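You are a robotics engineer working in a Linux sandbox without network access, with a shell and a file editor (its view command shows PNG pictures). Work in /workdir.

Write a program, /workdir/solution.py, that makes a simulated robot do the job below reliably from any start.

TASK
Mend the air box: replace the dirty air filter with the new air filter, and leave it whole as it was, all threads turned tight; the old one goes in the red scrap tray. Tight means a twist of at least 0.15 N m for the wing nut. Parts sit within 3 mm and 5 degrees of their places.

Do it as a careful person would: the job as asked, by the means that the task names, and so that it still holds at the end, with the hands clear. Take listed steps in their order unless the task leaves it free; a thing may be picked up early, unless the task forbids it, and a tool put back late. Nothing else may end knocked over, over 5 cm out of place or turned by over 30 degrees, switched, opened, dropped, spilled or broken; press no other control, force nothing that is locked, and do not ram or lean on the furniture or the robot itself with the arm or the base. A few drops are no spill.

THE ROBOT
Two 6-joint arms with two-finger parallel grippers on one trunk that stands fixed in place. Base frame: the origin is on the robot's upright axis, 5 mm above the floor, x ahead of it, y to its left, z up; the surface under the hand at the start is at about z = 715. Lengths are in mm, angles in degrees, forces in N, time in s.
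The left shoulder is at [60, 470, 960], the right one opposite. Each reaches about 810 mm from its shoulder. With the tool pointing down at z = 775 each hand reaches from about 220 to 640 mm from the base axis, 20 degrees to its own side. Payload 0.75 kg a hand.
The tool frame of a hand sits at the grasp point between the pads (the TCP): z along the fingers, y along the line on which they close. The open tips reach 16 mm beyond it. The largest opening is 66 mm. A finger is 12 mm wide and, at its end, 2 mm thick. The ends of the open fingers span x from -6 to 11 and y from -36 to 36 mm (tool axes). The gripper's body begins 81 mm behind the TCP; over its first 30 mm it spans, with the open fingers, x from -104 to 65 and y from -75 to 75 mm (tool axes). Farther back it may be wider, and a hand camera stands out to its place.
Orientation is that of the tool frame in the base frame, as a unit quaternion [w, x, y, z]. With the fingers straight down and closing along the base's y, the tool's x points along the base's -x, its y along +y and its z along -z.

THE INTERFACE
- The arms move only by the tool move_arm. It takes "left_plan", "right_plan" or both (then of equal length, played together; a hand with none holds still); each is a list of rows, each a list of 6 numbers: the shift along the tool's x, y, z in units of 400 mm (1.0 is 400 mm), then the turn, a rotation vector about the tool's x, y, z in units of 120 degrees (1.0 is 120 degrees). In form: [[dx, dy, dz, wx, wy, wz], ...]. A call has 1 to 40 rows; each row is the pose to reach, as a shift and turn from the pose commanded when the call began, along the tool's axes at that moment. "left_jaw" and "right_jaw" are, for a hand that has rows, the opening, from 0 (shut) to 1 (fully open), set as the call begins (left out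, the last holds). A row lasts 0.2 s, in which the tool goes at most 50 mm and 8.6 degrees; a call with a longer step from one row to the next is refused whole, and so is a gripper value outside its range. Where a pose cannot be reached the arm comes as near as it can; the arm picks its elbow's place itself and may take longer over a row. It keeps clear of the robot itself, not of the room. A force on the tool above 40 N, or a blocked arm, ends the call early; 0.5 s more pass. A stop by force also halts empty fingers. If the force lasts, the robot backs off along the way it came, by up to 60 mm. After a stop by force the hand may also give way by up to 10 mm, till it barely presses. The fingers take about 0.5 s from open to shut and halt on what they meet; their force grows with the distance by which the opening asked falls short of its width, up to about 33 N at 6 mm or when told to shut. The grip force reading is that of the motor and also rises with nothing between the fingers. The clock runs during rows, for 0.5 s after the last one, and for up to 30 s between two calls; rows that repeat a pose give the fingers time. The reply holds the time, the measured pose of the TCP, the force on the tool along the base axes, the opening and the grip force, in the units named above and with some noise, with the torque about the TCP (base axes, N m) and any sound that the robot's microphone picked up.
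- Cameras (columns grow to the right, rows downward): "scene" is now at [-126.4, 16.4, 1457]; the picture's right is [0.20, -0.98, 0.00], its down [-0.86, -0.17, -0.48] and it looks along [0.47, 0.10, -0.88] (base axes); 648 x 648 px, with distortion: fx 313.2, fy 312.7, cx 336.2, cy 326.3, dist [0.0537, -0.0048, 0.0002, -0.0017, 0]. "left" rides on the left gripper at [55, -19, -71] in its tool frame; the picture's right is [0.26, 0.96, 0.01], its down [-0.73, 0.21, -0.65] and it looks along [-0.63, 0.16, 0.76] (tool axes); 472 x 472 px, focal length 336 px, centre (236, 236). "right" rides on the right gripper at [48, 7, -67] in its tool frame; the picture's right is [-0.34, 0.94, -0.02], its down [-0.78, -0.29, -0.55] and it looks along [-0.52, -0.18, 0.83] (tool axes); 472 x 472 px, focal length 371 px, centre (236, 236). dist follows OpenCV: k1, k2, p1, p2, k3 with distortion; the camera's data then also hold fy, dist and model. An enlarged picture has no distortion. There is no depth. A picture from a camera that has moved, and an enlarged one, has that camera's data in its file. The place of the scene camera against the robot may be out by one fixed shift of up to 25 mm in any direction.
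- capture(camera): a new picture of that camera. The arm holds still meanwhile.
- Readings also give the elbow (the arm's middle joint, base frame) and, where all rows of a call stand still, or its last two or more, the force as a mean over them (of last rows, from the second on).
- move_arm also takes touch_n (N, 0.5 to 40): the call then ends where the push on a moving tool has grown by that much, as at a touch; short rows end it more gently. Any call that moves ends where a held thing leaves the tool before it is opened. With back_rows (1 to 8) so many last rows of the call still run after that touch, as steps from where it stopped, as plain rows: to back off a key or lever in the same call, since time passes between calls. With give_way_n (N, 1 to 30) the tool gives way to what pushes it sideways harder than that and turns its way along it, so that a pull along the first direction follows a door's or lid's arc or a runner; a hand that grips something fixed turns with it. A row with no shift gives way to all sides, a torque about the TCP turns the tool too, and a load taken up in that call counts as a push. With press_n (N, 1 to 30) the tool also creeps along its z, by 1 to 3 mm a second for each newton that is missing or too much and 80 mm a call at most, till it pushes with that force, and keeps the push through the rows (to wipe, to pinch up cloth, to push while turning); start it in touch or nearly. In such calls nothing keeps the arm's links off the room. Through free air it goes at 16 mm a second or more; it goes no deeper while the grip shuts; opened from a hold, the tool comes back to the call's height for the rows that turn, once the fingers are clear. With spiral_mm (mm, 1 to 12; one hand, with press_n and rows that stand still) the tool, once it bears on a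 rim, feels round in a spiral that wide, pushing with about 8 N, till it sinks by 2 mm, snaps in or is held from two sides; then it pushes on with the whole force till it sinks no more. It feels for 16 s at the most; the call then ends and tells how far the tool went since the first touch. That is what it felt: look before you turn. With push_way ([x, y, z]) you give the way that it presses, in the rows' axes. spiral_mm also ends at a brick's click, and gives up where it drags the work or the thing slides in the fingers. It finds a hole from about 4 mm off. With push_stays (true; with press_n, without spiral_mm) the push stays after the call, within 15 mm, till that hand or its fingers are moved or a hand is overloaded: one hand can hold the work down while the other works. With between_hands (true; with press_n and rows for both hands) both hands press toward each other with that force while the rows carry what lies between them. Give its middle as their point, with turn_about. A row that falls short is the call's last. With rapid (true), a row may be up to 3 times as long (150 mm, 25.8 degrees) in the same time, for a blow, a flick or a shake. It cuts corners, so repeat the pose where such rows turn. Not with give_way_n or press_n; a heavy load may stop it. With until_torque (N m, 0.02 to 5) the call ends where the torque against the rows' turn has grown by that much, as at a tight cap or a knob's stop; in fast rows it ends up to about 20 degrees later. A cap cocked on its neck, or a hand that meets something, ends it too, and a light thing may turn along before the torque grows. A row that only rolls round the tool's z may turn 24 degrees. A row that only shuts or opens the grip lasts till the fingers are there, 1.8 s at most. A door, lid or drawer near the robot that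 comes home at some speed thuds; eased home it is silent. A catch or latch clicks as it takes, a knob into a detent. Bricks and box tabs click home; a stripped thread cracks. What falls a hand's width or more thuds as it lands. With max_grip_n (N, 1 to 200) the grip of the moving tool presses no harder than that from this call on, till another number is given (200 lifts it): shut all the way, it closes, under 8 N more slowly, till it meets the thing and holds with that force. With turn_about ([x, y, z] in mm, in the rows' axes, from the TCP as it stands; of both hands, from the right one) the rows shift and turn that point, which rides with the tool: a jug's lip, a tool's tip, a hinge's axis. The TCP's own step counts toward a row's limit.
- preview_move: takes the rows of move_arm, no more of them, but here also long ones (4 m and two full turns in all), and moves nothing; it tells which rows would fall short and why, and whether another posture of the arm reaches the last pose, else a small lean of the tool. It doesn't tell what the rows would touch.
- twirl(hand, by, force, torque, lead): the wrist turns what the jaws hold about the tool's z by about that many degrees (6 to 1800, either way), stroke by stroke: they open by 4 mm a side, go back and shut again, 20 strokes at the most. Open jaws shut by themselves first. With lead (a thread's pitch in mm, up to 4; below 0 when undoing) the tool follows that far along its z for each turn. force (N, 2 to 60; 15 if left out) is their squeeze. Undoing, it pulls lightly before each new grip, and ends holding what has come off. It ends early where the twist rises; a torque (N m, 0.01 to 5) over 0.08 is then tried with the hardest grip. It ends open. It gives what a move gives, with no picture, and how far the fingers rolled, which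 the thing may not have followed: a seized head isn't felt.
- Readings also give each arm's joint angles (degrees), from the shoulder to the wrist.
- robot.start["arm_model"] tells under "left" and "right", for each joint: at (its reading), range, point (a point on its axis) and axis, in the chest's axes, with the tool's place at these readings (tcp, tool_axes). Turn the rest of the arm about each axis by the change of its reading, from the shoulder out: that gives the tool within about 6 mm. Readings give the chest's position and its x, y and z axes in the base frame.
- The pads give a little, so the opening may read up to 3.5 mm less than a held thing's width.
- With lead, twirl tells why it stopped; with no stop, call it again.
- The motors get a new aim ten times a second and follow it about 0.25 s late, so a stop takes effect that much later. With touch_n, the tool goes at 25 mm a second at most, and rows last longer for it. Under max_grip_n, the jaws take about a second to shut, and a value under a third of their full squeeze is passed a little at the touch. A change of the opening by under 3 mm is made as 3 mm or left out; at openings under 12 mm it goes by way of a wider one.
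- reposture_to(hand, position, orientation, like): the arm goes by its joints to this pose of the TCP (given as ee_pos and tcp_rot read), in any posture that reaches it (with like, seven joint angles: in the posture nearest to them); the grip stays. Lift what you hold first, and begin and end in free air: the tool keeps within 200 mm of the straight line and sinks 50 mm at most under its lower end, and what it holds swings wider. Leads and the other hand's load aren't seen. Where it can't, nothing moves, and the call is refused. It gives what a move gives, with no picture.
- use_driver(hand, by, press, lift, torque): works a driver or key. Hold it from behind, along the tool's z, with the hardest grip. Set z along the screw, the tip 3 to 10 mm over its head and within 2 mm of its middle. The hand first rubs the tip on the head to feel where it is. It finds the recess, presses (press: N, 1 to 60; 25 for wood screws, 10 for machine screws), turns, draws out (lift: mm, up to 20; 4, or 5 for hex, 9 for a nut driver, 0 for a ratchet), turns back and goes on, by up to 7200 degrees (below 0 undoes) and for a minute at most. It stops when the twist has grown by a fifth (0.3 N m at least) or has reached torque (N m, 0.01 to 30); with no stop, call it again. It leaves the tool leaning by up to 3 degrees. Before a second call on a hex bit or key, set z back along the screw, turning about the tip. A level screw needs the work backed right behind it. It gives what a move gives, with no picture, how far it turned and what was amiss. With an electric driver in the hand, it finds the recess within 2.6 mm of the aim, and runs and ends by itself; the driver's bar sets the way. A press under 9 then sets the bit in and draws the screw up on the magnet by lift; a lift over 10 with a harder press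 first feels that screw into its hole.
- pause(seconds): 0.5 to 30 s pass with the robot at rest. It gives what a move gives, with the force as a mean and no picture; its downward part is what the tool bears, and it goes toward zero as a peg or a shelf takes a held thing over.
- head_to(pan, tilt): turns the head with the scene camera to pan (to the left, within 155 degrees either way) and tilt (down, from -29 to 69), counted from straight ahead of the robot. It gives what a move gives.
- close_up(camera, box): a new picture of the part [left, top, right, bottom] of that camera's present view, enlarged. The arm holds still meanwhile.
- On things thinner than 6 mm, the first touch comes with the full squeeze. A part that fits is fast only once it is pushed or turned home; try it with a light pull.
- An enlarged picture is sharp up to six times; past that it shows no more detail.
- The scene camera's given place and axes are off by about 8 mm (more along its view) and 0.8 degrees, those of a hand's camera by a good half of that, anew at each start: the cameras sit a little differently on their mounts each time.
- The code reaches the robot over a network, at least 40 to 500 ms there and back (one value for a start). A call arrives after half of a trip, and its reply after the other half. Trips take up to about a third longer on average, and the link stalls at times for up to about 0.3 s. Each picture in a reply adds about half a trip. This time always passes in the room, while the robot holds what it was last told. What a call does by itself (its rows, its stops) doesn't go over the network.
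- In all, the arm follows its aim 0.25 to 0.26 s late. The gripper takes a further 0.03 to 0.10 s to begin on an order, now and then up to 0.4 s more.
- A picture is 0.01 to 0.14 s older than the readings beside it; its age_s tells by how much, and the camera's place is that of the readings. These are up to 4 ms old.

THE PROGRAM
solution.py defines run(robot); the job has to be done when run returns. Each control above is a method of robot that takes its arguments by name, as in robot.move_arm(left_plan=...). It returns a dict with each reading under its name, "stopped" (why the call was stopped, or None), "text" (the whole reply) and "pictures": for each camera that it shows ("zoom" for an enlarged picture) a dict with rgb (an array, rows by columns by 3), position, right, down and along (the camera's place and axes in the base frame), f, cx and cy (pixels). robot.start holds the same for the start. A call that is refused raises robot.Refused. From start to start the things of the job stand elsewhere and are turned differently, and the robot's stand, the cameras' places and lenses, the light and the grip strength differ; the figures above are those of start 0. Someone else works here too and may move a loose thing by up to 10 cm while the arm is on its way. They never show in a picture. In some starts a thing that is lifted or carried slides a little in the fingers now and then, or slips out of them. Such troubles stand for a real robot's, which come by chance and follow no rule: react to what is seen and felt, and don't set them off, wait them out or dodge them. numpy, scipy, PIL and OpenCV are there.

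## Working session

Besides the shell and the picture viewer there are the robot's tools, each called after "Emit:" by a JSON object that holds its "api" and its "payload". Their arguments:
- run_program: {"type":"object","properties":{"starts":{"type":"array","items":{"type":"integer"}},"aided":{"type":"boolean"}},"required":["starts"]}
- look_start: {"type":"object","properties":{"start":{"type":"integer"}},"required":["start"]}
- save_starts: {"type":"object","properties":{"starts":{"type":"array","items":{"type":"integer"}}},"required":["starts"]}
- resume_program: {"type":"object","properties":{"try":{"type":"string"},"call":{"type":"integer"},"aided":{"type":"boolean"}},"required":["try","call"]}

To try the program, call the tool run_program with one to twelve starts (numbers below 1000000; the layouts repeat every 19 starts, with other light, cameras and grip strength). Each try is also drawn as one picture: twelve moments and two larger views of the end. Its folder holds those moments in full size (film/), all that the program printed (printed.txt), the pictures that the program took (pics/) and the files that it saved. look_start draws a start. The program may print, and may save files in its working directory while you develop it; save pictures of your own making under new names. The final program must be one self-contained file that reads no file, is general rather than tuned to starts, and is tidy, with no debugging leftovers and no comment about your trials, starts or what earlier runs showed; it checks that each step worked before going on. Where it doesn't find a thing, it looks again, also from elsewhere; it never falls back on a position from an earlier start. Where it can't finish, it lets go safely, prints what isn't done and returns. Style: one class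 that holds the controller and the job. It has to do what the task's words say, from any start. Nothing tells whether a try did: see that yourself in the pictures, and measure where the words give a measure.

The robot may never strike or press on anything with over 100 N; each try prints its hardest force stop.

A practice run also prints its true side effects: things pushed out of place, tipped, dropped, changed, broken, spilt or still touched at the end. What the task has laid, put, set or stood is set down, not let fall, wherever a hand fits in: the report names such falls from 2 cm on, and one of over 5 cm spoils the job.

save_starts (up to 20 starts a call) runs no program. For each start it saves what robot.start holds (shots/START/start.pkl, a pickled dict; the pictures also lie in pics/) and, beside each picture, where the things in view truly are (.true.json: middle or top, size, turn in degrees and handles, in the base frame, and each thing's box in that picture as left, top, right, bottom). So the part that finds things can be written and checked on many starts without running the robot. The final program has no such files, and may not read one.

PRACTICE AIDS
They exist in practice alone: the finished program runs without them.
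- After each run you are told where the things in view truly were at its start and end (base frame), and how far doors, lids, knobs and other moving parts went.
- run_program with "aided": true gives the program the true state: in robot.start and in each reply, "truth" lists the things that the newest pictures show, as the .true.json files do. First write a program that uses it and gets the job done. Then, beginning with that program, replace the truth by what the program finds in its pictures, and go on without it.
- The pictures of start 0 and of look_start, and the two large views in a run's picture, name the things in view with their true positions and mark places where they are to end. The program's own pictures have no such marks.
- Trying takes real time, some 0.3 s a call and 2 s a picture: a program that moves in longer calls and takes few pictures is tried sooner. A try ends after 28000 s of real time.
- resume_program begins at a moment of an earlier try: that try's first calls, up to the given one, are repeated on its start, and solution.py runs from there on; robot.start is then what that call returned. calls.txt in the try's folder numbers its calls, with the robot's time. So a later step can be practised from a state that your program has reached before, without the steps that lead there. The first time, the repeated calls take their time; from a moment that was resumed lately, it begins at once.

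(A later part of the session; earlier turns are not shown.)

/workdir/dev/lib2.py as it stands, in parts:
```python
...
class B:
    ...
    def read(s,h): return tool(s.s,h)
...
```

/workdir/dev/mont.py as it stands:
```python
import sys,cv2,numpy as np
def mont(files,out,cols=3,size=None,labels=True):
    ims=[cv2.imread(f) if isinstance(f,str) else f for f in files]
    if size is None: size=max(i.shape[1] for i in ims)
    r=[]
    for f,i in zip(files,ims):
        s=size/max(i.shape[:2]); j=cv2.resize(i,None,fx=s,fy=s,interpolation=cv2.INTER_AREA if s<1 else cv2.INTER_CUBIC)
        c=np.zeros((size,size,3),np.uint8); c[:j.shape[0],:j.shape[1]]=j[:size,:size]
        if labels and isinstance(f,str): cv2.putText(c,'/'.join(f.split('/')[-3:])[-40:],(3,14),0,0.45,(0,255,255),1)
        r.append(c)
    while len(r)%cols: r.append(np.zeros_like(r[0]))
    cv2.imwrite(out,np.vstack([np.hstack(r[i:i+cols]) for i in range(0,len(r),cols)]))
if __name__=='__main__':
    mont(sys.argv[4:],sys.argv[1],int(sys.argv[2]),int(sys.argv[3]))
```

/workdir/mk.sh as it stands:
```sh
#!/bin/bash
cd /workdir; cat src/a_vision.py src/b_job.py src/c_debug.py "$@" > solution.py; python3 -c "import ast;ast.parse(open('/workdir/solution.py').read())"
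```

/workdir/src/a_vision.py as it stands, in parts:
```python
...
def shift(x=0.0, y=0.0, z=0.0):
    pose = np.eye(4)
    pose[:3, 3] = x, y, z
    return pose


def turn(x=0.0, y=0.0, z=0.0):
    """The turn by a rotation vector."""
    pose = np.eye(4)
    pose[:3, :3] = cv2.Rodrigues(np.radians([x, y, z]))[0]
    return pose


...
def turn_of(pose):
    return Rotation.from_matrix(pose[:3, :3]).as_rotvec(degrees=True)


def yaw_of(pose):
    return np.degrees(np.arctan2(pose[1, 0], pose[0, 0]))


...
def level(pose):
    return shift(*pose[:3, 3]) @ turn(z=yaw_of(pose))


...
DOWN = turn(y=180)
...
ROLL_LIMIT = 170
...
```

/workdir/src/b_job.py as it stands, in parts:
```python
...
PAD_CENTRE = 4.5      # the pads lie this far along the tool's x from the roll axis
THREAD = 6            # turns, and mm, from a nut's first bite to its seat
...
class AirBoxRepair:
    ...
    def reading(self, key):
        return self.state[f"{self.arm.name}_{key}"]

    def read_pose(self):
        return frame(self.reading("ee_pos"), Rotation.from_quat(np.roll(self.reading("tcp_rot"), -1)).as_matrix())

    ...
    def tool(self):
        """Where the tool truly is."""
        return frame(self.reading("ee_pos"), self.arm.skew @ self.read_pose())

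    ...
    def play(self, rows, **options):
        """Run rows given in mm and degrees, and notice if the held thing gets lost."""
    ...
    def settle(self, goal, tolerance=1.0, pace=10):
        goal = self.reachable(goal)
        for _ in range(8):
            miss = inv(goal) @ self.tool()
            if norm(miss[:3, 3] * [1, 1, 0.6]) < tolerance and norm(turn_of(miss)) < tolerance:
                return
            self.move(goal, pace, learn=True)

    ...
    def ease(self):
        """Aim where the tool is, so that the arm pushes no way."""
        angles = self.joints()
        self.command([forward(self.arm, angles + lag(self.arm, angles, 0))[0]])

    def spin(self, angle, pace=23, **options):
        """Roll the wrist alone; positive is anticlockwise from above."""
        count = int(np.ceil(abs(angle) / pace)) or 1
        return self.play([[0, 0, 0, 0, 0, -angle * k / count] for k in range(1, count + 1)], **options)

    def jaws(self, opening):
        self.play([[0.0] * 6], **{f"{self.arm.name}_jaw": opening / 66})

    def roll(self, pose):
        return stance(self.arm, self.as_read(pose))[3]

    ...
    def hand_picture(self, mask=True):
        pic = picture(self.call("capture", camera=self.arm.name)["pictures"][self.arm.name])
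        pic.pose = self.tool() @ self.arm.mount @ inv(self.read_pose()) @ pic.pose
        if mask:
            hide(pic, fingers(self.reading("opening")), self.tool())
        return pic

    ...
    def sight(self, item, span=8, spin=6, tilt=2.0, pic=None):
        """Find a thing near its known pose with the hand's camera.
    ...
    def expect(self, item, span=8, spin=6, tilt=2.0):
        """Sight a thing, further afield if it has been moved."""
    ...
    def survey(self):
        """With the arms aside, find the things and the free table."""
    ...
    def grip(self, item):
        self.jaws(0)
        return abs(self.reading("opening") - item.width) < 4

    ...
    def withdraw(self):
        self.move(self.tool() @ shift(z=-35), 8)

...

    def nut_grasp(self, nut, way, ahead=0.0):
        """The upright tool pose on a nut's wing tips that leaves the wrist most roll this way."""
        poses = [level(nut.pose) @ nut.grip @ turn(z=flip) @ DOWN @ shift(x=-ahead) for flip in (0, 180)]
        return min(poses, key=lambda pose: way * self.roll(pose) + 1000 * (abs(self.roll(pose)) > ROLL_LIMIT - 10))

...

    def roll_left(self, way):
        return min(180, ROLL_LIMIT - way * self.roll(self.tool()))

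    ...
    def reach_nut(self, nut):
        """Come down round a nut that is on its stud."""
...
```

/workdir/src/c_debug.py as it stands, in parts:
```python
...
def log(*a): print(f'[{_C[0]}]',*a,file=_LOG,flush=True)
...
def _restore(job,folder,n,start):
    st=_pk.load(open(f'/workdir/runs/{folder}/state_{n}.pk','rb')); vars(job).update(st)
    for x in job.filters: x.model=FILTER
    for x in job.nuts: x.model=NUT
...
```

```bash
cd /workdir && sed -n '564,568p' runs/014_start0/calls.txt; tail -1 runs/014_start0/log.txt; python3 - <<'E'
s=open('src/b_job.py').read()
a=s.index("    def nut_grasp"); b=s.index("    def roll_left")
s=s[:a]+'''    def nut_grasp(self, nut, way, slant=90, ahead=0.0):
        """The upright tool pose on a nut, the pads at a slant to its wings, that leaves the wrist most roll this way."""
        poses = [level(nut.pose) @ shift(z=nut.grip[2, 3]) @ turn(z=slant + flip) @ DOWN @ shift(x=-ahead) for flip in (0, 180)]
        return min(poses, key=lambda pose: way * self.roll(pose) + 1000 * (abs(self.roll(pose)) > ROLL_LIMIT - 15))

    def face_nut(self, nut, way, slant=90, ahead=0.0):
        """With the open fingers round a nut on its stud: wind the wrist back, look, and get ready to grip."""
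        if self.reading("opening") < nut.gap - 3:
            self.jaws(nut.gap)
        self.spin(self.roll(self.nut_grasp(nut, way, slant)) - self.roll(self.tool()))
        nut.pose = level(nut.pose)
        self.expect(nut, 5, 90, 0.3)
        goal = self.nut_grasp(nut, way, slant, ahead)
        if abs(self.roll(goal) - self.roll(self.tool())) > 15:
            self.spin(self.roll(goal) - self.roll(self.tool()))
        self.settle(goal)

    def grip_nut(self, nut, way):
        self.face_nut(nut, way)
        return self.grip(nut)

'''+s[b:]
open('src/b_job.py','w').write(s)
E
cat > dev/r2.py <<'E'
def _main(job):
    _restore(job,'014_start0',468,0); _C[0]=566; s=job; nut=s.nuts[0]; s.arm.command=s.read_pose()
    nut.pose=shift(396.4,34.6,793)@turn(z=-172); way=-1
    s.ease()
    for lim in (0.3,0.5,0.7,1.0):
        s.face_nut(nut,way,41*way,PAD_CENTRE)
        s.sight(s.box,4,3,0.3); 
        nut.pose=shift(*nut.pose[:2,3],793)@turn(z=-172); s.expect(nut,5,90,.3); log('REL',yaw_of(inv(s.box.pose)@nut.pose))
        s.spin(-12*way); s.jaws(18)
        for k in range(45):
            s.play([[0,0,0,0,0,-way]]*4)
            if k==0 and lim==.3: log(s.state['text'],[x for x in s.state])
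            log(k,'q6',s.reading('joint angles')[6],'o',s.reading('opening'),s.reading('finger_force'),'T',s.reading('ft_torque'),'F',s.reading('wrist_force'),s.tool()[:3,3],'lag %.2f'%turn_of(inv(s.read_pose())@s.arm.command)[2])
            if s.reading('ft_torque')[2]>lim: break
        s.hand_picture()
    s.jaws(44); s.expect(nut,5,90,.3); s.withdraw()
E
./mk.sh dev/r2.py
```

```text
564 853.9 s move_arm
565 854.8 s move_arm
566 861.7 s move_arm
567 862.5 s move_arm
568 863.5 s move_arm
[1232] END real 1103 cpu 18
```

Emit:
{"api": "resume_program", "payload": {"try": "014_start0", "call": 566, "aided": true}}

```text
start 0: the program ran to its end; ended at 1147 s after 221 calls; force stops 0; side effects: none; picture: runs/015_start0/film.png
truly, at the start (base frame, mm): black air box middle [345.0, -10.0, 760.0], turned -141.0 degrees; new air filter middle [418.0, -227.0, 743.0], turned -90.0 degrees; grey air box cover middle [345.0, -10.0, 788.0], turned -141.0 degrees; wing nut middle [395.0, 31.0, 803.0], turned -141.0 degrees; wing nut middle [295.0, -50.0, 803.0], turned -141.0 degrees; scrap top [348.0, 317.0, 719.0], turned -90.0 degrees; red scrap tray middle [348.0, 317.0, 732.0], turned -90.0 degrees; valve spring middle [544.0, -195.0, 734.0], turned -125.0 degrees; small rag middle [750.0, -111.0, 893.0], its own corners [[689.0, -80.0, 885.0], [710.0, -154.0, 872.0], [810.0, -141.0, 904.0], [792.0, -62.0, 896.0]], 79% lying open; T-handle scraper middle [823.0, 211.0, 909.0], turned -171.0 degrees
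truly, at the end (base frame, mm): black air box middle [346.0, -11.0, 760.0], turned -141.0 degrees; grey air box cover middle [346.0, -10.0, 788.0], turned -141.0 degrees; wing nut middle [396.0, 29.0, 803.0], turned -56.0 degrees; wing nut middle [311.0, -194.0, 723.0], turned -103.0 degrees; dirty air filter middle [352.0, 322.0, 747.0], turned -89.0 degrees; scrap top [348.0, 317.0, 719.0], turned -90.0 degrees; valve spring middle [544.0, -195.0, 734.0], turned -125.0 degrees; red scrap tray middle [348.0, 317.0, 732.0], turned -90.0 degrees; yellow cloth middle [309.0, -535.0, 732.0], its own corners [[251.0, -475.0, 716.0], [290.0, -565.0, 716.0], [400.0, -616.0, 716.0], [420.0, -505.0, 725.0]], 24% lying open; narrow oily rag middle [769.0, -11.0, 896.0], its own corners [[693.0, -22.0, 882.0], [764.0, -88.0, 890.0], [839.0, -4.0, 916.0], [766.0, 62.0, 910.0]], 76% lying open; small rag middle [750.0, -111.0, 893.0], its own corners [[689.0, -80.0, 885.0], [710.0, -154.0, 872.0], [810.0, -141.0, 904.0], [792.0, -62.0, 896.0]], 79% lying open; T-handle scraper middle [823.0, 211.0, 909.0], turned -171.0 degrees; blue tray middle [535.0, -572.0, 729.0], turned -90.0 degrees; cream-handled pick middle [831.0, 186.0, 908.0], turned 6.0 degrees; air box leaflet middle [562.0, 450.0, 848.0], turned -88.0 degrees
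```

```bash
cd /workdir && cut -c1-400 runs/015_start0/log.txt | head -190
```

```text
[570]   #0 sight_firstwingnut q 0.96 at [ 396.8   33.9  794.5 -172.2    0.1] chg [ 0.4 -0.7  1.5  0.1 -0.  -0.2]
[579]   #1 sight_airbox q 0.79 at [347.2  -4.8 713.9  38.7   0.4] chg [ 0.1  1.  -0.   0.4 -0.1  3. ]
[580]   #2 sight_firstwingnut q 0.96 at [ 396.4   33.9  795.3 -172.2    0.1] chg [-0.5 -0.7  2.3  0.1 -0.1 -0.2]
[580] REL 149.10304965232066
[583] time: 879.1
left_ee_pos: [398.7, 31.7, 813.3]
left_tcp_rot: [0.0, 0.22, 0.975, 0.013]
left_wrist_force: [1.3, -1.0, 1.6]
left_mean force: [-1.75, 2.81, 2.78]
left_ft_torque: [0.23, 0.24, 0.05]
left_opening: 18.5
left_finger_force: 0.0
left_joint angles: [52.7, 51.1, 0.0, 56.1, -1.2, 73.8, 27.6]
left_elbow: [224.0, 254.0, 1102.2]
right_ee_pos: [252.6, -499.6, 1046.5]
right_tcp_rot: [-0.008, 0.003, 1.0, 0.002]
right_wrist_force: [-1.9, 1.0, -3.3]
right_mean force: [-1.89, 0.81, -2.86]
right_ft_torque: [-0.1, -0.2, -0.03]
right_opening: 60.3
right_finger_force: 0.0
right_joint angles: [-8.8, -30.6, 0.0, 121.1, 0.0, 90.6, -8.5]
right_elbow: [-40.9, -453.9, 1248.0]
left joints allow a turn about the tool's z of: [200.0, -140.0]
chest position: [0.1, 0.1, 960.0]
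chest axes: [[1.0, 0.0, 0.0], [0.0, 1.0, 0.0], [0.0, 0.0, 1.0]]
head pan, tilt: [0.1, 55.1] ['stopped', 'text', 'time', 'left_ee_pos', 'left_tcp_rot', 'left_wrist_force', 'left_ft_torque', 'left_opening', 'left_finger_force', 'left_joint angles', 'left_elbow', 'right_ee_pos', 'right_tcp_rot', 'right_wrist_force', 'right_ft_torque', 'right_opening', 'right_finger_force', 'right_joint angles', 'right_elbow', "left joints allow a turn about the tool's z of", 'che
[583] 0 q6 27.6 o 18.5 0.0 T [0.23, 0.24, 0.05] F [1.3, -1.0, 1.6] [398.7  31.7 813.3] lag 0.91
[584] 1 q6 26.8 o 18.5 0.1 T [-0.13, 0.01, 0.08] F [-4.8, 6.0, 2.6] [398.8  31.8 813.3] lag 1.10
[585] 2 q6 25.8 o 18.5 0.1 T [-0.3, -0.13, 0.0] F [-10.0, 13.3, 0.8] [398.8  32.4 812.1] lag 1.16
[586] 3 q6 24.8 o 18.5 0.1 T [0.3, 0.12, 0.01] F [1.1, -1.9, 2.4] [398.6  32.3 812.1] lag 1.10
[587] 4 q6 23.8 o 18.5 0.1 T [0.27, 0.14, 0.0] F [1.7, -1.7, 2.8] [398.5  32.1 812.1] lag 1.16
[588] 5 q6 22.5 o 18.5 0.0 T [0.31, 0.16, 0.0] F [0.2, -1.5, 3.3] [398.2  32.  812.2] lag 0.85
[589] 6 q6 21.7 o 18.5 0.0 T [-0.29, -0.12, 0.03] F [-13.8, 18.5, 1.4] [398.1  32.4 812.3] lag 1.01
[590] 7 q6 20.5 o 18.5 0.0 T [0.11, -0.06, 0.03] F [-2.8, 3.4, 0.4] [398.6  31.9 812.3] lag 0.93
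[591] 8 q6 19.6 o 18.5 0.0 T [0.29, 0.13, 0.02] F [0.8, -0.9, 2.7] [398.5  31.7 812.3] lag 0.98
[592] 9 q6 18.8 o 18.6 0.7 T [0.34, 0.14, -0.02] F [1.1, -2.4, 2.9] [398.4  31.5 812.3] lag 1.15
[593] 10 q6 17.8 o 18.5 0.8 T [-0.27, -0.14, 0.04] F [-5.1, 7.8, 2.1] [398.5  31.8 812.3] lag 1.17
[594] 11 q6 16.6 o 18.7 0.1 T [0.14, -0.02, 0.02] F [-0.4, 0.8, 3.1] [398.5  31.8 812.3] lag 0.97
[595] 12 q6 16.0 o 18.9 0.3 T [-0.17, -0.21, 0.11] F [0.0, 1.4, 2.4] [398.5  31.8 812.3] lag 1.36
[596] 13 q6 14.6 o 17.7 0.1 T [0.15, 0.06, 0.04] F [0.9, -0.9, 3.2] [399.3  32.1 811.9] lag 0.91
[597] 14 q6 13.9 o 17.7 0.8 T [0.05, -0.07, 0.03] F [0.0, 0.1, 2.6] [399.3  32.1 811.9] lag 1.19
[598] 15 q6 13.1 o 17.8 0.8 T [-0.05, -0.11, 0.14] F [0.4, -0.7, 4.8] [399.3  32.2 811.9] lag 1.46
[599] 16 q6 11.9 o 17.9 1.9 T [0.17, 0.07, 0.09] F [2.5, -2.6, 3.5] [399.4  32.3 811.9] lag 1.23
[600] 17 q6 10.8 o 18.3 2.9 T [0.15, 0.0, 0.1] F [1.9, -1.9, 3.4] [399.5  32.3 811.9] lag 1.25
[601] 18 q6 10.0 o 18.5 3.8 T [0.28, 0.14, 0.16] F [7.4, -8.5, 4.3] [399.5  32.4 811.8] lag 1.42
[602] 19 q6 9.3 o 18.6 4.1 T [0.28, 0.16, 0.15] F [7.3, -9.4, 4.2] [399.5  32.3 811.7] lag 1.65
[603] 20 q6 8.3 o 18.7 3.6 T [0.28, 0.2, 0.16] F [7.5, -9.3, 5.2] [399.5  32.3 811.6] lag 1.68
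[604] 21 q6 7.4 o 18.9 3.7 T [0.31, 0.14, 0.19] F [7.6, -9.4, 5.5] [399.5  32.2 811.6] lag 1.80
[605] 22 q6 6.2 o 18.9 4.9 T [0.33, 0.15, 0.22] F [6.8, -9.2, 5.6] [399.5  32.2 811.5] lag 1.67
[606] 23 q6 5.6 o 18.9 4.4 T [0.3, 0.17, 0.23] F [7.0, -9.7, 5.4] [399.5  32.2 811.4] lag 1.95
[607] 24 q6 4.4 o 19.0 4.9 T [0.31, 0.17, 0.25] F [7.3, -10.3, 4.8] [399.6  32.  811.5] lag 1.82
[608] 25 q6 3.3 o 19.0 5.0 T [0.26, 0.13, 0.2] F [6.8, -8.4, 3.6] [399.6  32.  811.5] lag 1.80
[609] 26 q6 2.5 o 19.0 4.6 T [0.28, 0.15, 0.24] F [7.1, -9.7, 4.7] [399.6  31.9 811.5] lag 1.93
[610] 27 q6 1.6 o 19.1 5.3 T [0.29, 0.16, 0.22] F [7.8, -9.4, 4.8] [399.6  31.9 811.4] lag 1.90
[611] 28 q6 0.8 o 19.1 5.4 T [-0.22, -0.06, 0.26] F [-7.7, 8.8, 2.2] [399.6  31.9 811.4] lag 2.24
[612] 29 q6 -0.5 o 19.2 5.7 T [-0.21, -0.17, 0.28] F [-0.3, 0.3, 2.9] [399.5  31.8 811.4] lag 1.95
[613] 30 q6 -1.2 o 19.2 5.6 T [-0.14, -0.12, 0.27] F [0.5, -0.9, 2.7] [399.5  31.8 811.4] lag 2.18
[614] 31 q6 -2.3 o 19.2 6.5 T [-0.16, -0.19, 0.34] F [-0.7, -0.2, 1.9] [399.5  31.8 811.4] lag 2.16
[618]   #3 sight_firstwingnut q 0.96 at [396.7  33.8 795.1 174.1   0.1] chg [  0.3  -0.1  -0.1   0.1  -0.1 -13.7]
[621]   #4 sight_airbox q 0.83 at [347.9  -5.6 713.5  38.5   0.4] chg [ 0.7 -0.8 -0.4 -0.1 -0.2  2.8]
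[622]   #5 sight_firstwingnut q 0.94 at [397.3  33.4 794.1 174.4   0.1] chg [ -0.3  -0.4   1.1   0.1  -0.  -13.6]
[622] REL 135.87708385573214
[625] 0 q6 14.2 o 18.2 0.0 T [0.18, 0.21, 0.04] F [2.0, -1.8, 3.6] [398.8  31.3 813.9] lag 1.23
[626] 1 q6 12.7 o 18.2 0.1 T [-0.26, -0.09, 0.01] F [-11.8, 15.1, 1.9] [397.8  31.9 811.3] lag 0.78
[627] 2 q6 11.8 o 18.2 0.0 T [0.29, 0.12, 0.0] F [1.1, -1.6, 2.9] [397.8  31.4 811.3] lag 0.91
[628] 3 q6 11.1 o 18.2 0.1 T [-0.3, -0.11, 0.06] F [-11.7, 16.5, 0.0] [397.6  32.  810.8] lag 1.08
[629] 4 q6 10.0 o 18.2 0.0 T [0.26, 0.12, 0.0] F [0.9, -1.7, 2.9] [397.6  31.5 810.8] lag 0.95
[630] 5 q6 9.2 o 18.2 0.0 T [-0.24, -0.11, 0.05] F [-5.8, 7.8, 2.5] [397.7  31.7 810.8] lag 1.33
[631] 6 q6 7.8 o 18.2 0.1 T [-0.25, -0.15, 0.06] F [-10.1, 13.5, 1.0] [397.5  32.7 810.4] lag 0.84
[632] 7 q6 6.9 o 18.2 0.0 T [0.18, 0.0, 0.0] F [-5.9, 6.2, 1.6] [397.3  32.5 810.4] lag 0.86
[633] 8 q6 6.1 o 18.2 0.1 T [0.21, 0.23, 0.08] F [5.2, -7.2, 2.8] [398.2  31.8 810.5] lag 1.10
[634] 9 q6 5.1 o 18.2 0.0 T [-0.3, -0.15, 0.05] F [-13.3, 18.3, 0.8] [397.9  32.5 810.5] lag 1.12
[635] 10 q6 3.8 o 18.2 0.1 T [0.29, 0.15, 0.01] F [0.9, -1.3, 2.6] [397.7  32.4 810.5] lag 0.84
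[636] 11 q6 2.9 o 18.2 0.1 T [0.29, 0.14, 0.04] F [1.9, -1.7, 2.7] [397.6  32.2 810.5] lag 0.97
[637] 12 q6 2.0 o 18.2 0.0 T [0.3, 0.12, 0.04] F [0.3, -2.3, 2.1] [397.5  32.1 810.5] lag 0.94
[638] 13 q6 1.3 o 18.5 1.1 T [-0.01, -0.08, 0.08] F [0.2, -0.6, 2.7] [397.4  32.  810.4] lag 1.32
[639] 14 q6 -0.2 o 17.9 0.1 T [-0.27, -0.16, 0.03] F [-12.3, 16.0, 0.1] [397.7  32.5 810.3] lag 0.89
[640] 15 q6 -0.8 o 17.9 0.1 T [-0.29, -0.15, 0.04] F [-8.1, 11.2, 0.8] [398.   32.6 810.4] lag 1.28
[641] 16 q6 -1.9 o 17.9 0.1 T [0.07, -0.03, 0.02] F [-6.0, 7.4, 2.0] [397.9  32.5 810.4] lag 1.25
[642] 17 q6 -2.9 o 17.9 0.0 T [0.1, 0.0, 0.04] F [-5.9, 7.6, 0.9] [397.7  32.4 810.4] lag 1.22
[643] 18 q6 -3.8 o 17.8 0.0 T [0.18, 0.15, 0.1] F [6.4, -8.7, 7.1] [397.9  32.1 810.1] lag 1.20
[644] 19 q6 -5.0 o 17.9 0.1 T [-0.28, -0.1, 0.04] F [-11.4, 15.5, 0.8] [397.5  32.6 810.3] lag 0.97
[645] 20 q6 -5.9 o 17.9 0.0 T [0.31, 0.13, 0.04] F [0.7, -0.7, 2.2] [397.4  32.5 810.3] lag 1.10
[646] 21 q6 -6.9 o 17.9 0.0 T [0.29, 0.1, 0.0] F [0.7, -1.8, 2.5] [397.4  32.3 810.4] lag 1.27
[647] 22 q6 -7.7 o 17.9 0.1 T [0.23, 0.21, 0.14] F [5.7, -8.5, 5.9] [397.4  32.1 810.3] lag 1.35
[648] 23 q6 -8.6 o 18.1 0.3 T [-0.21, -0.26, 0.17] F [-0.7, -0.3, 4.9] [397.4  32.2 810.3] lag 1.52
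[649] 24 q6 -9.2 o 18.1 1.3 T [0.18, 0.15, 0.25] F [5.3, -6.7, 7.9] [397.4  32.2 810.3] lag 1.91
[650] 25 q6 -10.0 o 18.2 1.1 T [0.28, 0.3, 0.34] F [10.0, -13.1, 9.6] [397.3  32.3 810.2] lag 2.09
[651] 26 q6 -11.2 o 18.7 2.2 T [0.23, 0.26, 0.24] F [2.1, -4.2, 4.7] [397.1  32.3 810.4] lag 1.85
[652] 27 q6 -11.8 o 18.9 3.2 T [-0.07, 0.07, 0.34] F [-1.3, 1.1, 4.5] [397.1  32.3 810.4] lag 2.18
[653] 28 q6 -13.4 o 18.9 2.7 T [0.19, 0.21, 0.24] F [6.2, -9.2, 7.3] [397.1  32.3 810.3] lag 1.59
[654] 29 q6 -14.1 o 18.9 2.9 T [0.02, 0.07, 0.24] F [-0.7, 1.3, 6.6] [397.2  32.3 810.3] lag 1.86
[655] 30 q6 -15.2 o 18.9 3.0 T [0.23, 0.25, 0.25] F [5.9, -8.5, 7.0] [397.1  32.3 810.3] lag 1.78
[656] 31 q6 -16.1 o 18.9 3.1 T [0.28, 0.28, 0.29] F [7.0, -9.3, 8.5] [397.1  32.3 810.3] lag 1.79
[657] 32 q6 -17.0 o 18.9 3.5 T [0.31, 0.28, 0.28] F [6.0, -10.0, 8.4] [397.1  32.3 810.2] lag 1.90
[658] 33 q6 -17.9 o 18.9 2.8 T [0.3, 0.25, 0.28] F [6.6, -9.5, 8.1] [397.1  32.3 810.2] lag 1.98
[659] 34 q6 -18.7 o 18.9 2.9 T [0.27, 0.25, 0.29] F [6.6, -8.7, 7.8] [397.1  32.3 810.2] lag 2.25
[660] 35 q6 -19.9 o 18.9 3.1 T [0.24, 0.16, 0.33] F [5.8, -9.6, 8.1] [397.1  32.3 810.2] lag 2.01
[661] 36 q6 -20.7 o 18.9 3.2 T [0.2, 0.17, 0.3] F [6.5, -10.0, 8.1] [397.1  32.3 810.2] lag 2.28
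[662] 37 q6 -21.8 o 18.9 3.1 T [0.08, 0.11, 0.3] F [-1.7, 1.1, 8.1] [397.1  32.3 810.2] lag 2.13
[663] 38 q6 -23.1 o 18.9 3.2 T [0.28, 0.16, 0.28] F [-0.8, -1.2, 7.7] [397.   32.3 810.3] lag 1.91
[664] 39 q6 -23.9 o 18.9 3.1 T [0.3, 0.22, 0.31] F [5.7, -8.8, 8.2] [397.   32.3 810.2] lag 2.09
[665] 40 q6 -24.9 o 19.0 3.5 T [0.25, 0.28, 0.27] F [6.1, -9.5, 7.6] [397.2  32.2 810.2] lag 2.11
[666] 41 q6 -25.9 o 19.0 3.5 T [0.32, 0.23, 0.3] F [6.5, -8.5, 7.6] [397.2  32.2 810.2] lag 2.14
[667] 42 q6 -26.7 o 19.0 3.3 T [0.28, 0.23, 0.33] F [6.9, -9.8, 8.5] [397.2  32.2 810.2] lag 2.32
[668] 43 q6 -28.1 o 19.0 3.8 T [0.27, 0.26, 0.33] F [6.6, -9.9, 8.7] [397.1  32.2 810.2] lag 1.94
[669] 44 q6 -28.8 o 19.0 3.2 T [0.27, 0.24, 0.31] F [6.5, -9.4, 8.3] [397.1  32.2 810.2] lag 2.13
[673]   #6 sight_firstwingnut q 0.92 at [397.4  33.3 794.2 145.5   0.1] chg [  0.1  -0.2   0.1  -0.   -0.1 -28.9]
[680]   #7 sight_airbox q 0.76 at [346.4  -4.4 714.   38.6   0.8] chg [-1.5  1.2  0.5  0.4  0.6  3.1]
[681]   #8 sight_firstwingnut q 0.92 at [396.8  33.8 793.7 145.7   0.1] chg [ -0.1  -0.7   0.7   0.1   0.  -42.3]
[681] REL 107.08053390224094
[684] 0 q6 165.4 o 17.9 0.1 T [-0.07, -0.12, -0.02] F [7.9, -10.7, -5.0] [395.1  38.2 815.7] lag 0.73
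[685] 1 q6 164.8 o 17.9 0.0 T [-0.23, -0.13, 0.01] F [4.5, -5.9, -5.8] [395.8  39.1 815.7] lag 0.90
[686] 2 q6 163.7 o 17.9 0.2 T [-0.04, -0.11, 0.02] F [8.3, -11.5, -4.3] [395.1  38.4 815.7] lag 0.98
[687] 3 q6 163.1 o 17.9 0.4 T [-0.29, -0.15, 0.06] F [4.6, -7.1, -5.9] [395.6  38.9 815.7] lag 1.41
[688] 4 q6 161.7 o 17.9 0.1 T [-0.05, -0.17, 0.01] F [7.1, -9.4, -4.9] [394.9  38.4 815.7] lag 1.01
[689] 5 q6 160.9 o 17.9 0.0 T [0.21, 0.24, 0.07] F [14.6, -17.8, -2.9] [395.1  38.1 816.8] lag 1.12
[690] 6 q6 159.7 o 17.9 0.1 T [0.02, 0.08, 0.03] F [7.0, -9.1, -3.5] [394.7  38.6 816.8] lag 0.88
[691] 7 q6 159.0 o 18.1 0.4 T [-0.3, -0.15, 0.06] F [1.0, -1.6, -5.3] [395.3  39.  816.6] lag 1.30
[692] 8 q6 157.6 o 17.9 0.1 T [0.19, 0.22, 0.01] F [14.7, -19.1, -2.0] [395.2  38.4 816.4] lag 0.84
[693] 9 q6 156.7 o 17.9 0.0 T [-0.26, -0.18, -0.01] F [-2.4, 3.3, -5.7] [394.2  39.7 816.5] lag 0.94
[694] 10 q6 155.9 o 17.9 0.1 T [0.2, 0.21, 0.1] F [8.0, -9.6, -2.7] [394.3  39.6 816.5] lag 1.12
[695] 11 q6 154.8 o 17.9 0.0 T [0.2, 0.26, 0.04] F [7.2, -10.3, -2.0] [394.4  39.2 816.6] lag 1.06
[696] 12 q6 153.9 o 18.1 0.2 T [0.24, 0.21, 0.06] F [13.0, -18.9, -1.9] [395.   38.5 816.7] lag 1.17
[697] 13 q6 152.9 o 17.9 0.1 T [-0.23, -0.25, -0.02] F [-2.8, 3.4, -5.1] [393.9  39.3 816.8] lag 1.02
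[698] 14 q6 152.1 o 17.9 0.1 T [0.19, 0.22, 0.07] F [7.4, -9.8, -3.2] [394.   39.2 816.8] lag 1.21
[699] 15 q6 151.0 o 17.9 0.0 T [0.22, 0.24, 0.04] F [7.4, -11.1, -3.5] [394.2  38.8 816.9] lag 1.07
[700] 16 q6 150.1 o 18.2 1.0 T [0.31, 0.15, 0.04] F [13.2, -18.5, -2.5] [394.4  38.4 816.8] lag 1.18
[701] 17 q6 148.8 o 18.2 0.3 T [0.3, 0.2, 0.02] F [13.4, -18.4, -1.5] [394.6  38.2 817.8] lag 0.88
[702] 18 q6 147.9 o 18.1 0.4 T [-0.26, -0.14, 0.04] F [-4.4, 4.9, -5.4] [394.   38.3 818.4] lag 0.99
[703] 19 q6 147.1 o 18.5 0.8 T [0.3, 0.2, 0.05] F [12.0, -16.8, -0.5] [394.3  38.  818.3] lag 1.18
[704] 20 q6 145.8 o 18.9 2.8 T [-0.23, -0.21, 0.1] F [-1.1, -0.6, 0.0] [394.3  38.1 818.3] lag 0.96
[705] 21 q6 145.5 o 19.0 3.3 T [-0.06, 0.1, 0.15] F [1.5, -3.0, -0.4] [394.3  38.2 818.3] lag 1.64
[706] 22 q6 144.4 o 19.2 3.8 T [-0.23, -0.27, 0.15] F [-6.3, 7.0, -0.1] [394.3  38.3 818.5] lag 1.50
[707] 23 q6 143.5 o 19.2 4.1 T [-0.09, 0.04, 0.23] F [1.8, -3.8, 0.4] [394.3  38.4 818.5] lag 1.85
[708] 24 q6 142.9 o 19.5 4.4 T [-0.16, -0.02, 0.3] F [2.6, -4.2, -0.4] [394.4  38.4 818.5] lag 2.21
[709] 25 q6 142.1 o 19.6 5.9 T [-0.16, 0.05, 0.41] F [2.9, -3.3, -0.1] [394.4  38.4 818.5] lag 2.40
[710] 26 q6 141.3 o 19.8 5.8 T [-0.12, 0.08, 0.44] F [2.9, -4.7, -4.0] [394.5  38.5 818.5] lag 2.59
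[711] 27 q6 140.5 o 20.0 6.6 T [-0.12, 0.05, 0.46] F [2.4, -4.1, -2.5] [394.5  38.5 818.5] lag 2.86
[712] 28 q6 139.6 o 20.2 7.6 T [0.12, 0.24, 0.55] F [5.4, -6.0, -1.9] [394.8  38.9 818.5] lag 2.80
[713] 29 q6 138.7 o 20.3 8.5 T [0.06, 0.17, 0.54] F [4.6, -6.3, -3.5] [394.8  38.9 818.5] lag 2.91
[714] 30 q6 137.9 o 20.4 7.9 T [-0.01, 0.12, 0.57] F [2.8, -4.9, -3.4] [394.9  38.9 818.5] lag 3.10
[715] 31 q6 137.0 o 20.5 8.0 T [0.01, 0.18, 0.62] F [3.2, -5.6, -3.2] [394.9  39.  818.5] lag 3.37
[716] 32 q6 136.0 o 20.5 8.9 T [0.12, 0.28, 0.7] F [8.1, -12.3, -2.2] [395.   39.  818.5] lag 3.23
[717] 33 q6 135.2 o 20.7 8.4 T [0.12, 0.3, 0.65] F [3.2, -4.5, -4.1] [395.1  39.  818.6] lag 3.50
[718] 34 q6 132.8 o 20.8 9.3 T [-0.24, -0.06, 0.27] F [1.3, -2.1, -2.8] [395.1  39.8 818.6] lag 2.07
[719] 35 q6 131.5 o 20.9 9.2 T [-0.19, -0.19, 0.21] F [3.4, -4.2, -3.1] [395.1  40.1 818.6] lag 1.92
[720] 36 q6 130.5 o 20.7 9.3 T [0.05, 0.19, 0.25] F [8.2, -8.5, -1.3] [395.2  40.4 818.2] lag 1.95
[721] 37 q6 129.6 o 20.5 8.4 T [0.01, 0.04, 0.21] F [5.3, -9.1, -1.6] [395.5  40.6 818.2] lag 1.97
[722] 38 q6 128.4 o 20.2 7.4 T [-0.07, 0.02, 0.21] F [7.1, -8.3, -0.7] [395.6  40.7 818.2] lag 1.75
[723] 39 q6 127.3 o 20.2 9.3 T [0.26, 0.28, 0.2] F [11.9, -15.2, 0.3] [395.7  41.  818.5] lag 1.67
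[724] 40 q6 126.3 o 20.2 9.9 T [0.13, 0.13, 0.21] F [11.7, -13.4, 0.2] [395.8  41.2 818.4] lag 1.62
[725] 41 q6 125.6 o 20.2 10.1 T [-0.2, -0.08, 0.22] F [4.4, -3.7, 0.8] [395.9  41.2 818.4] lag 1.79
[726] 42 q6 124.6 o 20.3 9.8 T [-0.24, -0.11, 0.2] F [5.0, -4.5, -0.2] [396.1  41.4 818.5] lag 1.81
[727] 43 q6 123.1 o 20.3 10.6 T [-0.16, -0.26, 0.1] F [-3.4, 6.3, -0.3] [396.1  41.7 818.2] lag 1.41
[728] 44 q6 122.6 o 20.3 10.1 T [-0.01, 0.06, 0.19] F [-0.5, 1.7, -0.5] [396.2  41.8 818.2] lag 1.93
[732]   #9 sight_firstwingnut q 0.89 at [397.6  33.  793.6 139.6   0. ] chg [ 0.8 -0.8 -0.2  0.   0.  -6. ]
[735]   #10 sight_airbox q 0.74 at [347.   -4.5 714.   38.4   1.1] chg [ 0.6 -0.1  0.   0.3  0.2  2.8]
[736]   #11 sight_firstwingnut q 0.94 at [397.8  33.1 794.2 139.5   0.1] chg [ -0.2  -0.6   1.2   0.1   0.  -48.5]
[736] REL 101.1685424977611
[739] 0 q6 159.6 o 18.3 0.1 T [-0.06, -0.13, 0.0] F [-11.4, 14.9, 1.1] [396.3  37.8 813.1] lag 0.81
[740] 1 q6 158.9 o 18.3 0.1 T [0.25, 0.23, 0.06] F [-1.1, 1.6, 2.1] [397.1  37.3 813.1] lag 1.24
[741] 2 q6 157.5 o 18.3 0.1 T [0.09, -0.03, -0.01] F [-4.3, 5.7, 1.4] [396.7  37.  813.1] lag 0.77
[742] 3 q6 156.7 o 18.3 0.1 T [-0.3, -0.16, 0.04] F [-13.4, 17.3, 1.3] [396.5  37.3 813.3] lag 0.94
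[743] 4 q6 156.0 o 18.3 0.0 T [0.19, 0.25, 0.05] F [-0.6, 1.6, 3.1] [397.5  37.1 813.4] lag 1.30
[744] 5 q6 154.7 o 18.3 0.1 T [0.11, -0.01, -0.01] F [-5.3, 6.5, 1.8] [397.2  36.9 813.4] lag 0.99
[745] 6 q6 153.7 o 18.3 0.2 T [0.27, 0.14, 0.0] F [-3.1, 3.5, 2.7] [396.7  36.6 813.2] lag 1.01
[746] 7 q6 152.8 o 18.3 0.0 T [0.19, 0.25, 0.08] F [-0.6, 1.5, 2.7] [397.3  36.8 812.5] lag 1.04
[747] 8 q6 151.6 o 18.3 0.0 T [0.12, -0.01, 0.0] F [-4.1, 4.5, 1.9] [397.   36.6 812.5] lag 0.90
[748] 9 q6 150.6 o 18.3 0.1 T [0.0, -0.1, 0.02] F [-5.7, 6.0, 1.6] [396.8  36.3 812.5] lag 1.00
[749] 10 q6 149.5 o 18.3 0.2 T [0.02, -0.05, 0.05] F [-5.1, 5.4, 0.9] [396.9  36.3 812.6] lag 0.62
[750] 11 q6 148.5 o 18.3 0.1 T [-0.15, -0.21, -0.02] F [-10.2, 13.0, 0.5] [396.8  36.3 812.5] lag 0.81
[751] 12 q6 147.9 o 18.5 0.2 T [-0.06, 0.07, 0.07] F [-6.1, 7.0, 1.9] [397.   36.4 812.6] lag 1.08
[752] 13 q6 146.8 o 18.3 0.0 T [-0.03, -0.06, -0.01] F [-5.1, 5.8, 1.9] [396.7  36.2 812.6] lag 0.95
[753] 14 q6 145.7 o 18.5 0.8 T [0.05, -0.05, 0.02] F [-4.0, 3.0, 1.4] [396.7  36.2 812.5] lag 1.05
[754] 15 q6 146.2 o 17.6 2.0 T [-0.07, 0.06, 0.0] F [-0.6, 0.2, 0.5] [396.7  36.3 812.5] lag 2.46
[755] 16 q6 144.0 o 18.5 0.2 T [0.01, -0.08, 0.0] F [-5.1, 5.7, 1.8] [396.7  36.3 812.5] lag 1.11
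[756] 17 q6 144.7 o 15.3 30.1 T [0.02, 0.03, 0.63] F [-8.5, 10.4, 1.9] [396.4  36.6 812.5] lag 2.92
[757] 18 q6 144.3 o 15.1 28.5 T [0.31, 0.11, 0.72] F [-0.1, -2.8, 1.1] [396.5  36.6 812.5] lag 3.59
[758] 19 q6 143.5 o 15.0 28.6 T [0.32, 0.13, 0.79] F [5.3, -9.0, 5.4] [396.6  36.6 812.5] lag 3.86
[759] 20 q6 140.0 o 18.3 1.3 T [-0.31, -0.16, 0.06] F [-6.3, 6.6, 0.8] [397.1  36.  812.1] lag 1.22
[760] 21 q6 138.9 o 18.6 2.3 T [-0.33, -0.17, 0.14] F [-9.8, 13.4, -0.6] [397.   36.2 812.1] lag 1.17
[761] 22 q6 138.3 o 18.9 2.4 T [-0.29, -0.12, 0.19] F [-5.9, 7.3, 0.6] [396.9  36.3 812.1] lag 1.52
[762] 23 q6 137.7 o 19.0 3.0 T [-0.3, -0.22, 0.24] F [-5.8, 6.1, 1.2] [396.9  36.4 812.1] lag 1.95
[763] 24 q6 136.8 o 19.5 5.0 T [-0.26, -0.24, 0.24] F [-6.7, 6.7, 1.1] [396.8  36.5 812.1] lag 2.06
[764] 25 q6 135.8 o 19.8 9.9 T [0.17, 0.05, 0.35] F [-4.7, 5.0, 0.6] [396.7  36.5 812.1] lag 2.16
[765] 26 q6 134.8 o 19.6 9.4 T [-0.27, -0.2, 0.32] F [-5.2, 6.9, 2.2] [396.6  36.9 812.1] lag 2.11
[766] 27 q6 134.0 o 19.8 9.5 T [0.18, 0.22, 0.36] F [5.0, -6.1, 5.8] [396.7  37.  812. ] lag 2.46
[767] 28 q6 133.2 o 20.0 10.4 T [0.14, 0.28, 0.41] F [5.1, -6.8, 6.2] [396.9  37.  812.1] lag 2.57
```

```bash
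cd /workdir && cut -c1-140 runs/015_start0/log.txt | tail -n +191; grep -c TEXT runs/015_start0/log.txt; ls runs/015_start0/pics/*.png | tail -20; grep -n "spin" runs/012_start*/log.txt | grep "spin 20 " | cut -c1-150
```

```text
[768] 29 q6 132.4 o 20.2 10.4 T [0.09, 0.21, 0.45] F [6.0, -6.9, 6.4] [397.   37.1 812.1] lag 2.83
[769] 30 q6 130.9 o 20.5 12.0 T [0.13, 0.27, 0.44] F [4.8, -7.5, 5.7] [396.9  37.5 811.7] lag 2.20
[770] 31 q6 130.0 o 20.5 12.4 T [-0.18, 0.03, 0.46] F [-1.6, 1.2, 3.5] [396.9  37.6 811.7] lag 2.47
[771] 32 q6 129.1 o 20.8 12.9 T [-0.22, -0.07, 0.4] F [-1.3, 2.6, 3.1] [397.1  37.7 811.7] lag 2.49
[772] 33 q6 128.3 o 20.9 13.3 T [-0.16, 0.02, 0.43] F [-1.9, 2.0, 3.1] [397.2  37.8 811.7] lag 2.68
[773] 34 q6 127.4 o 21.1 13.7 T [-0.11, 0.08, 0.48] F [-1.6, 1.5, 2.3] [397.3  37.9 811.7] lag 2.77
[774] 35 q6 126.5 o 21.1 11.0 T [-0.09, 0.1, 0.47] F [-1.0, 1.4, 2.7] [397.4  37.9 811.7] lag 2.87
[775] 36 q6 125.6 o 21.2 11.0 T [-0.21, 0.0, 0.57] F [-7.4, 9.7, 3.1] [397.4  38.  811.7] lag 2.98
[776] 37 q6 124.7 o 21.3 11.1 T [0.19, 0.33, 0.59] F [-1.9, 3.6, 1.9] [397.6  38.1 811.6] lag 3.15
[777] 38 q6 123.9 o 21.3 11.0 T [0.24, 0.34, 0.61] F [5.3, -6.0, 4.1] [397.6  38.1 811.6] lag 3.42
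[778] 39 q6 123.0 o 21.4 11.9 T [0.03, 0.21, 0.69] F [-1.3, 2.7, 3.3] [397.7  38.1 811.6] lag 3.60
[779] 40 q6 122.2 o 21.4 11.9 T [0.24, 0.36, 0.67] F [4.4, -6.8, 4.7] [397.8  38.1 811.6] lag 3.77
[780] 41 q6 121.2 o 21.4 11.6 T [0.23, 0.36, 0.72] F [4.8, -6.4, 4.3] [397.9  38.1 811.5] lag 3.78
[781] 42 q6 120.3 o 21.4 11.9 T [0.19, 0.34, 0.72] F [6.8, -6.3, 5.5] [398.   38.1 811.5] lag 3.80
[782] 43 q6 119.3 o 21.6 12.2 T [0.17, 0.3, 0.76] F [-1.1, 1.1, 4.7] [398.1  38.1 811.5] lag 3.88
[783] 44 q6 118.2 o 21.6 12.6 T [0.23, 0.34, 0.75] F [5.9, -6.9, 4.8] [398.2  38.2 811.5] lag 3.73
[786]   #12 sight_firstwingnut q 0.92 at [398.   33.  794.  122.8   0.2] chg [  0.2  -0.1  -0.2   0.1   0.  -16.7]
[787] END real 310 cpu 4
0
runs/015_start0/pics/627_left.png
runs/015_start0/pics/636_left.png
runs/015_start0/pics/637_left.png
runs/015_start0/pics/673_left.png
runs/015_start0/pics/676_left.png
runs/015_start0/pics/679_left.png
runs/015_start0/pics/680_left.png
runs/015_start0/pics/730_left.png
runs/015_start0/pics/733_left.png
runs/015_start0/pics/740_left.png
runs/015_start0/pics/741_left.png
runs/015_start0/pics/790_left.png
runs/015_start0/pics/793_left.png
runs/015_start0/pics/796_left.png
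runs/015_start0/pics/797_left.png
runs/015_start0/pics/846_left.png
runs/015_start0/pics/848_left.png
runs/012_start0/log.txt:26:[45]   spin 20 q6 18.6 o 29.5 T -0.12 F [-4.2, 7.9, 5.7] [402.1  31.1 814.8]
runs/012_start0/log.txt:84:[179]   spin 20 q6 94.1 o 29.5 T -0.02 F [5.7, 8.2, -3.4] [294.8 -46.1 816.4]
runs/012_start15/log.txt:33:[74]   spin 20 q6 -134.0 o 29.7 T -0.09 F [3.9, -7.1, -0.3] [423.3  35.5 821.4]
runs/012_start15/log.txt:91:[203]   spin 20 q6 53.9 o 29.7 T -0.06 F [-7.5, -9.6, -3.2] [383.2 -81.1 822. ]
```

```bash
cd /workdir && cat > dev/r2.py <<'E'
def _main(job):
    s=job; s.survey()
    for nut,ways in zip(s.nuts,((1,1,-1,-1,-1),(-1,1,1))):
      s.reach_nut(nut); z=(s.box.pose@nut.seat)[2,3]-THREAD
      for way in ways:
        s.face_nut(nut,way,43*way,PAD_CENTRE)
        s.spin(-10*way); s.jaws(18); out=[]
        for k in range(25):
            s.play([[0,0,0,0,0,-2*way]])
            out.append((s.reading('ft_torque')[2],s.reading('opening'),s.reading('finger_force'),s.reading('wrist_force')[2],s.tool()[2,3]-z))
            if s.reading('ft_torque')[2]>.55: break
        np.set_printoptions(precision=2,linewidth=300); log('WAY',way,'\n',np.array(out).T); np.set_printoptions(precision=1)
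        s.hand_picture()
      s.jaws(44); s.expect(nut,5,90,.3); s.withdraw()
E
./mk.sh dev/r2.py; python3 dev/mont.py /tmp/m.png 4 470 runs/015_start0/pics/{673,730,790,846}_left.png
```

```text
(no output)
```

Emit:
{"api": "run_program", "payload": {"starts": [3], "aided": true}}

```text
start 3: the program ran to its end; ended at 360 s after 318 calls; force stops 0; side effects: none; picture: runs/016_start3/film.png
truly, at the start (base frame, mm): black air box middle [385.0, 147.0, 760.0], turned -157.0 degrees; new air filter middle [422.0, -179.0, 743.0], turned -84.0 degrees; grey air box cover middle [385.0, 147.0, 788.0], turned -157.0 degrees; wing nut middle [444.0, 172.0, 803.0], turned -157.0 degrees; wing nut middle [326.0, 123.0, 803.0], turned -157.0 degrees; scrap top [309.0, 381.0, 719.0], turned -64.0 degrees; valve spring middle [499.0, -22.0, 734.0], turned -113.0 degrees; red scrap tray middle [309.0, 381.0, 732.0], turned -64.0 degrees; air box leaflet middle [506.0, 527.0, 848.0], turned -86.0 degrees; T-handle scraper middle [738.0, 370.0, 909.0], turned 167.0 degrees; cream-handled pick middle [736.0, 343.0, 908.0], turned -15.0 degrees; small rag middle [726.0, 40.0, 892.0], its own corners [[663.0, 66.0, 885.0], [689.0, -6.0, 872.0], [788.0, 14.0, 904.0], [764.0, 91.0, 896.0]], 79% lying open; narrow oily rag middle [738.0, 140.0, 896.0], its own corners [[663.0, 125.0, 882.0], [738.0, 63.0, 890.0], [807.0, 152.0, 916.0], [730.0, 213.0, 910.0]], 76% lying open; cylinder head middle [778.0, 499.0, 954.0], turned -100.0 degrees
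truly, at the end (base frame, mm): black air box middle [385.0, 148.0, 760.0], turned -158.0 degrees; new air filter middle [422.0, -179.0, 743.0], turned -84.0 degrees; grey air box cover middle [385.0, 148.0, 788.0], turned -158.0 degrees; wing nut middle [326.0, 124.0, 803.0], turned -101.0 degrees; scrap top [309.0, 381.0, 719.0], turned -64.0 degrees; valve spring middle [499.0, -22.0, 734.0], turned -113.0 degrees; red scrap tray middle [309.0, 381.0, 732.0], turned -64.0 degrees; yellow cloth middle [315.0, -414.0, 732.0], its own corners [[253.0, -357.0, 716.0], [298.0, -444.0, 716.0], [411.0, -488.0, 716.0], [424.0, -376.0, 724.0]], 24% lying open; small rag middle [726.0, 40.0, 892.0], its own corners [[663.0, 66.0, 885.0], [689.0, -6.0, 872.0], [788.0, 14.0, 904.0], [764.0, 91.0, 896.0]], 79% lying open; narrow oily rag middle [738.0, 140.0, 896.0], its own corners [[663.0, 125.0, 882.0], [738.0, 63.0, 890.0], [807.0, 152.0, 916.0], [730.0, 213.0, 910.0]], 76% lying open; blue tray middle [543.0, -435.0, 729.0], turned -86.0 degrees; T-handle scraper middle [738.0, 370.0, 909.0], turned 167.0 degrees; air box leaflet middle [506.0, 527.0, 848.0], turned -86.0 degrees
```

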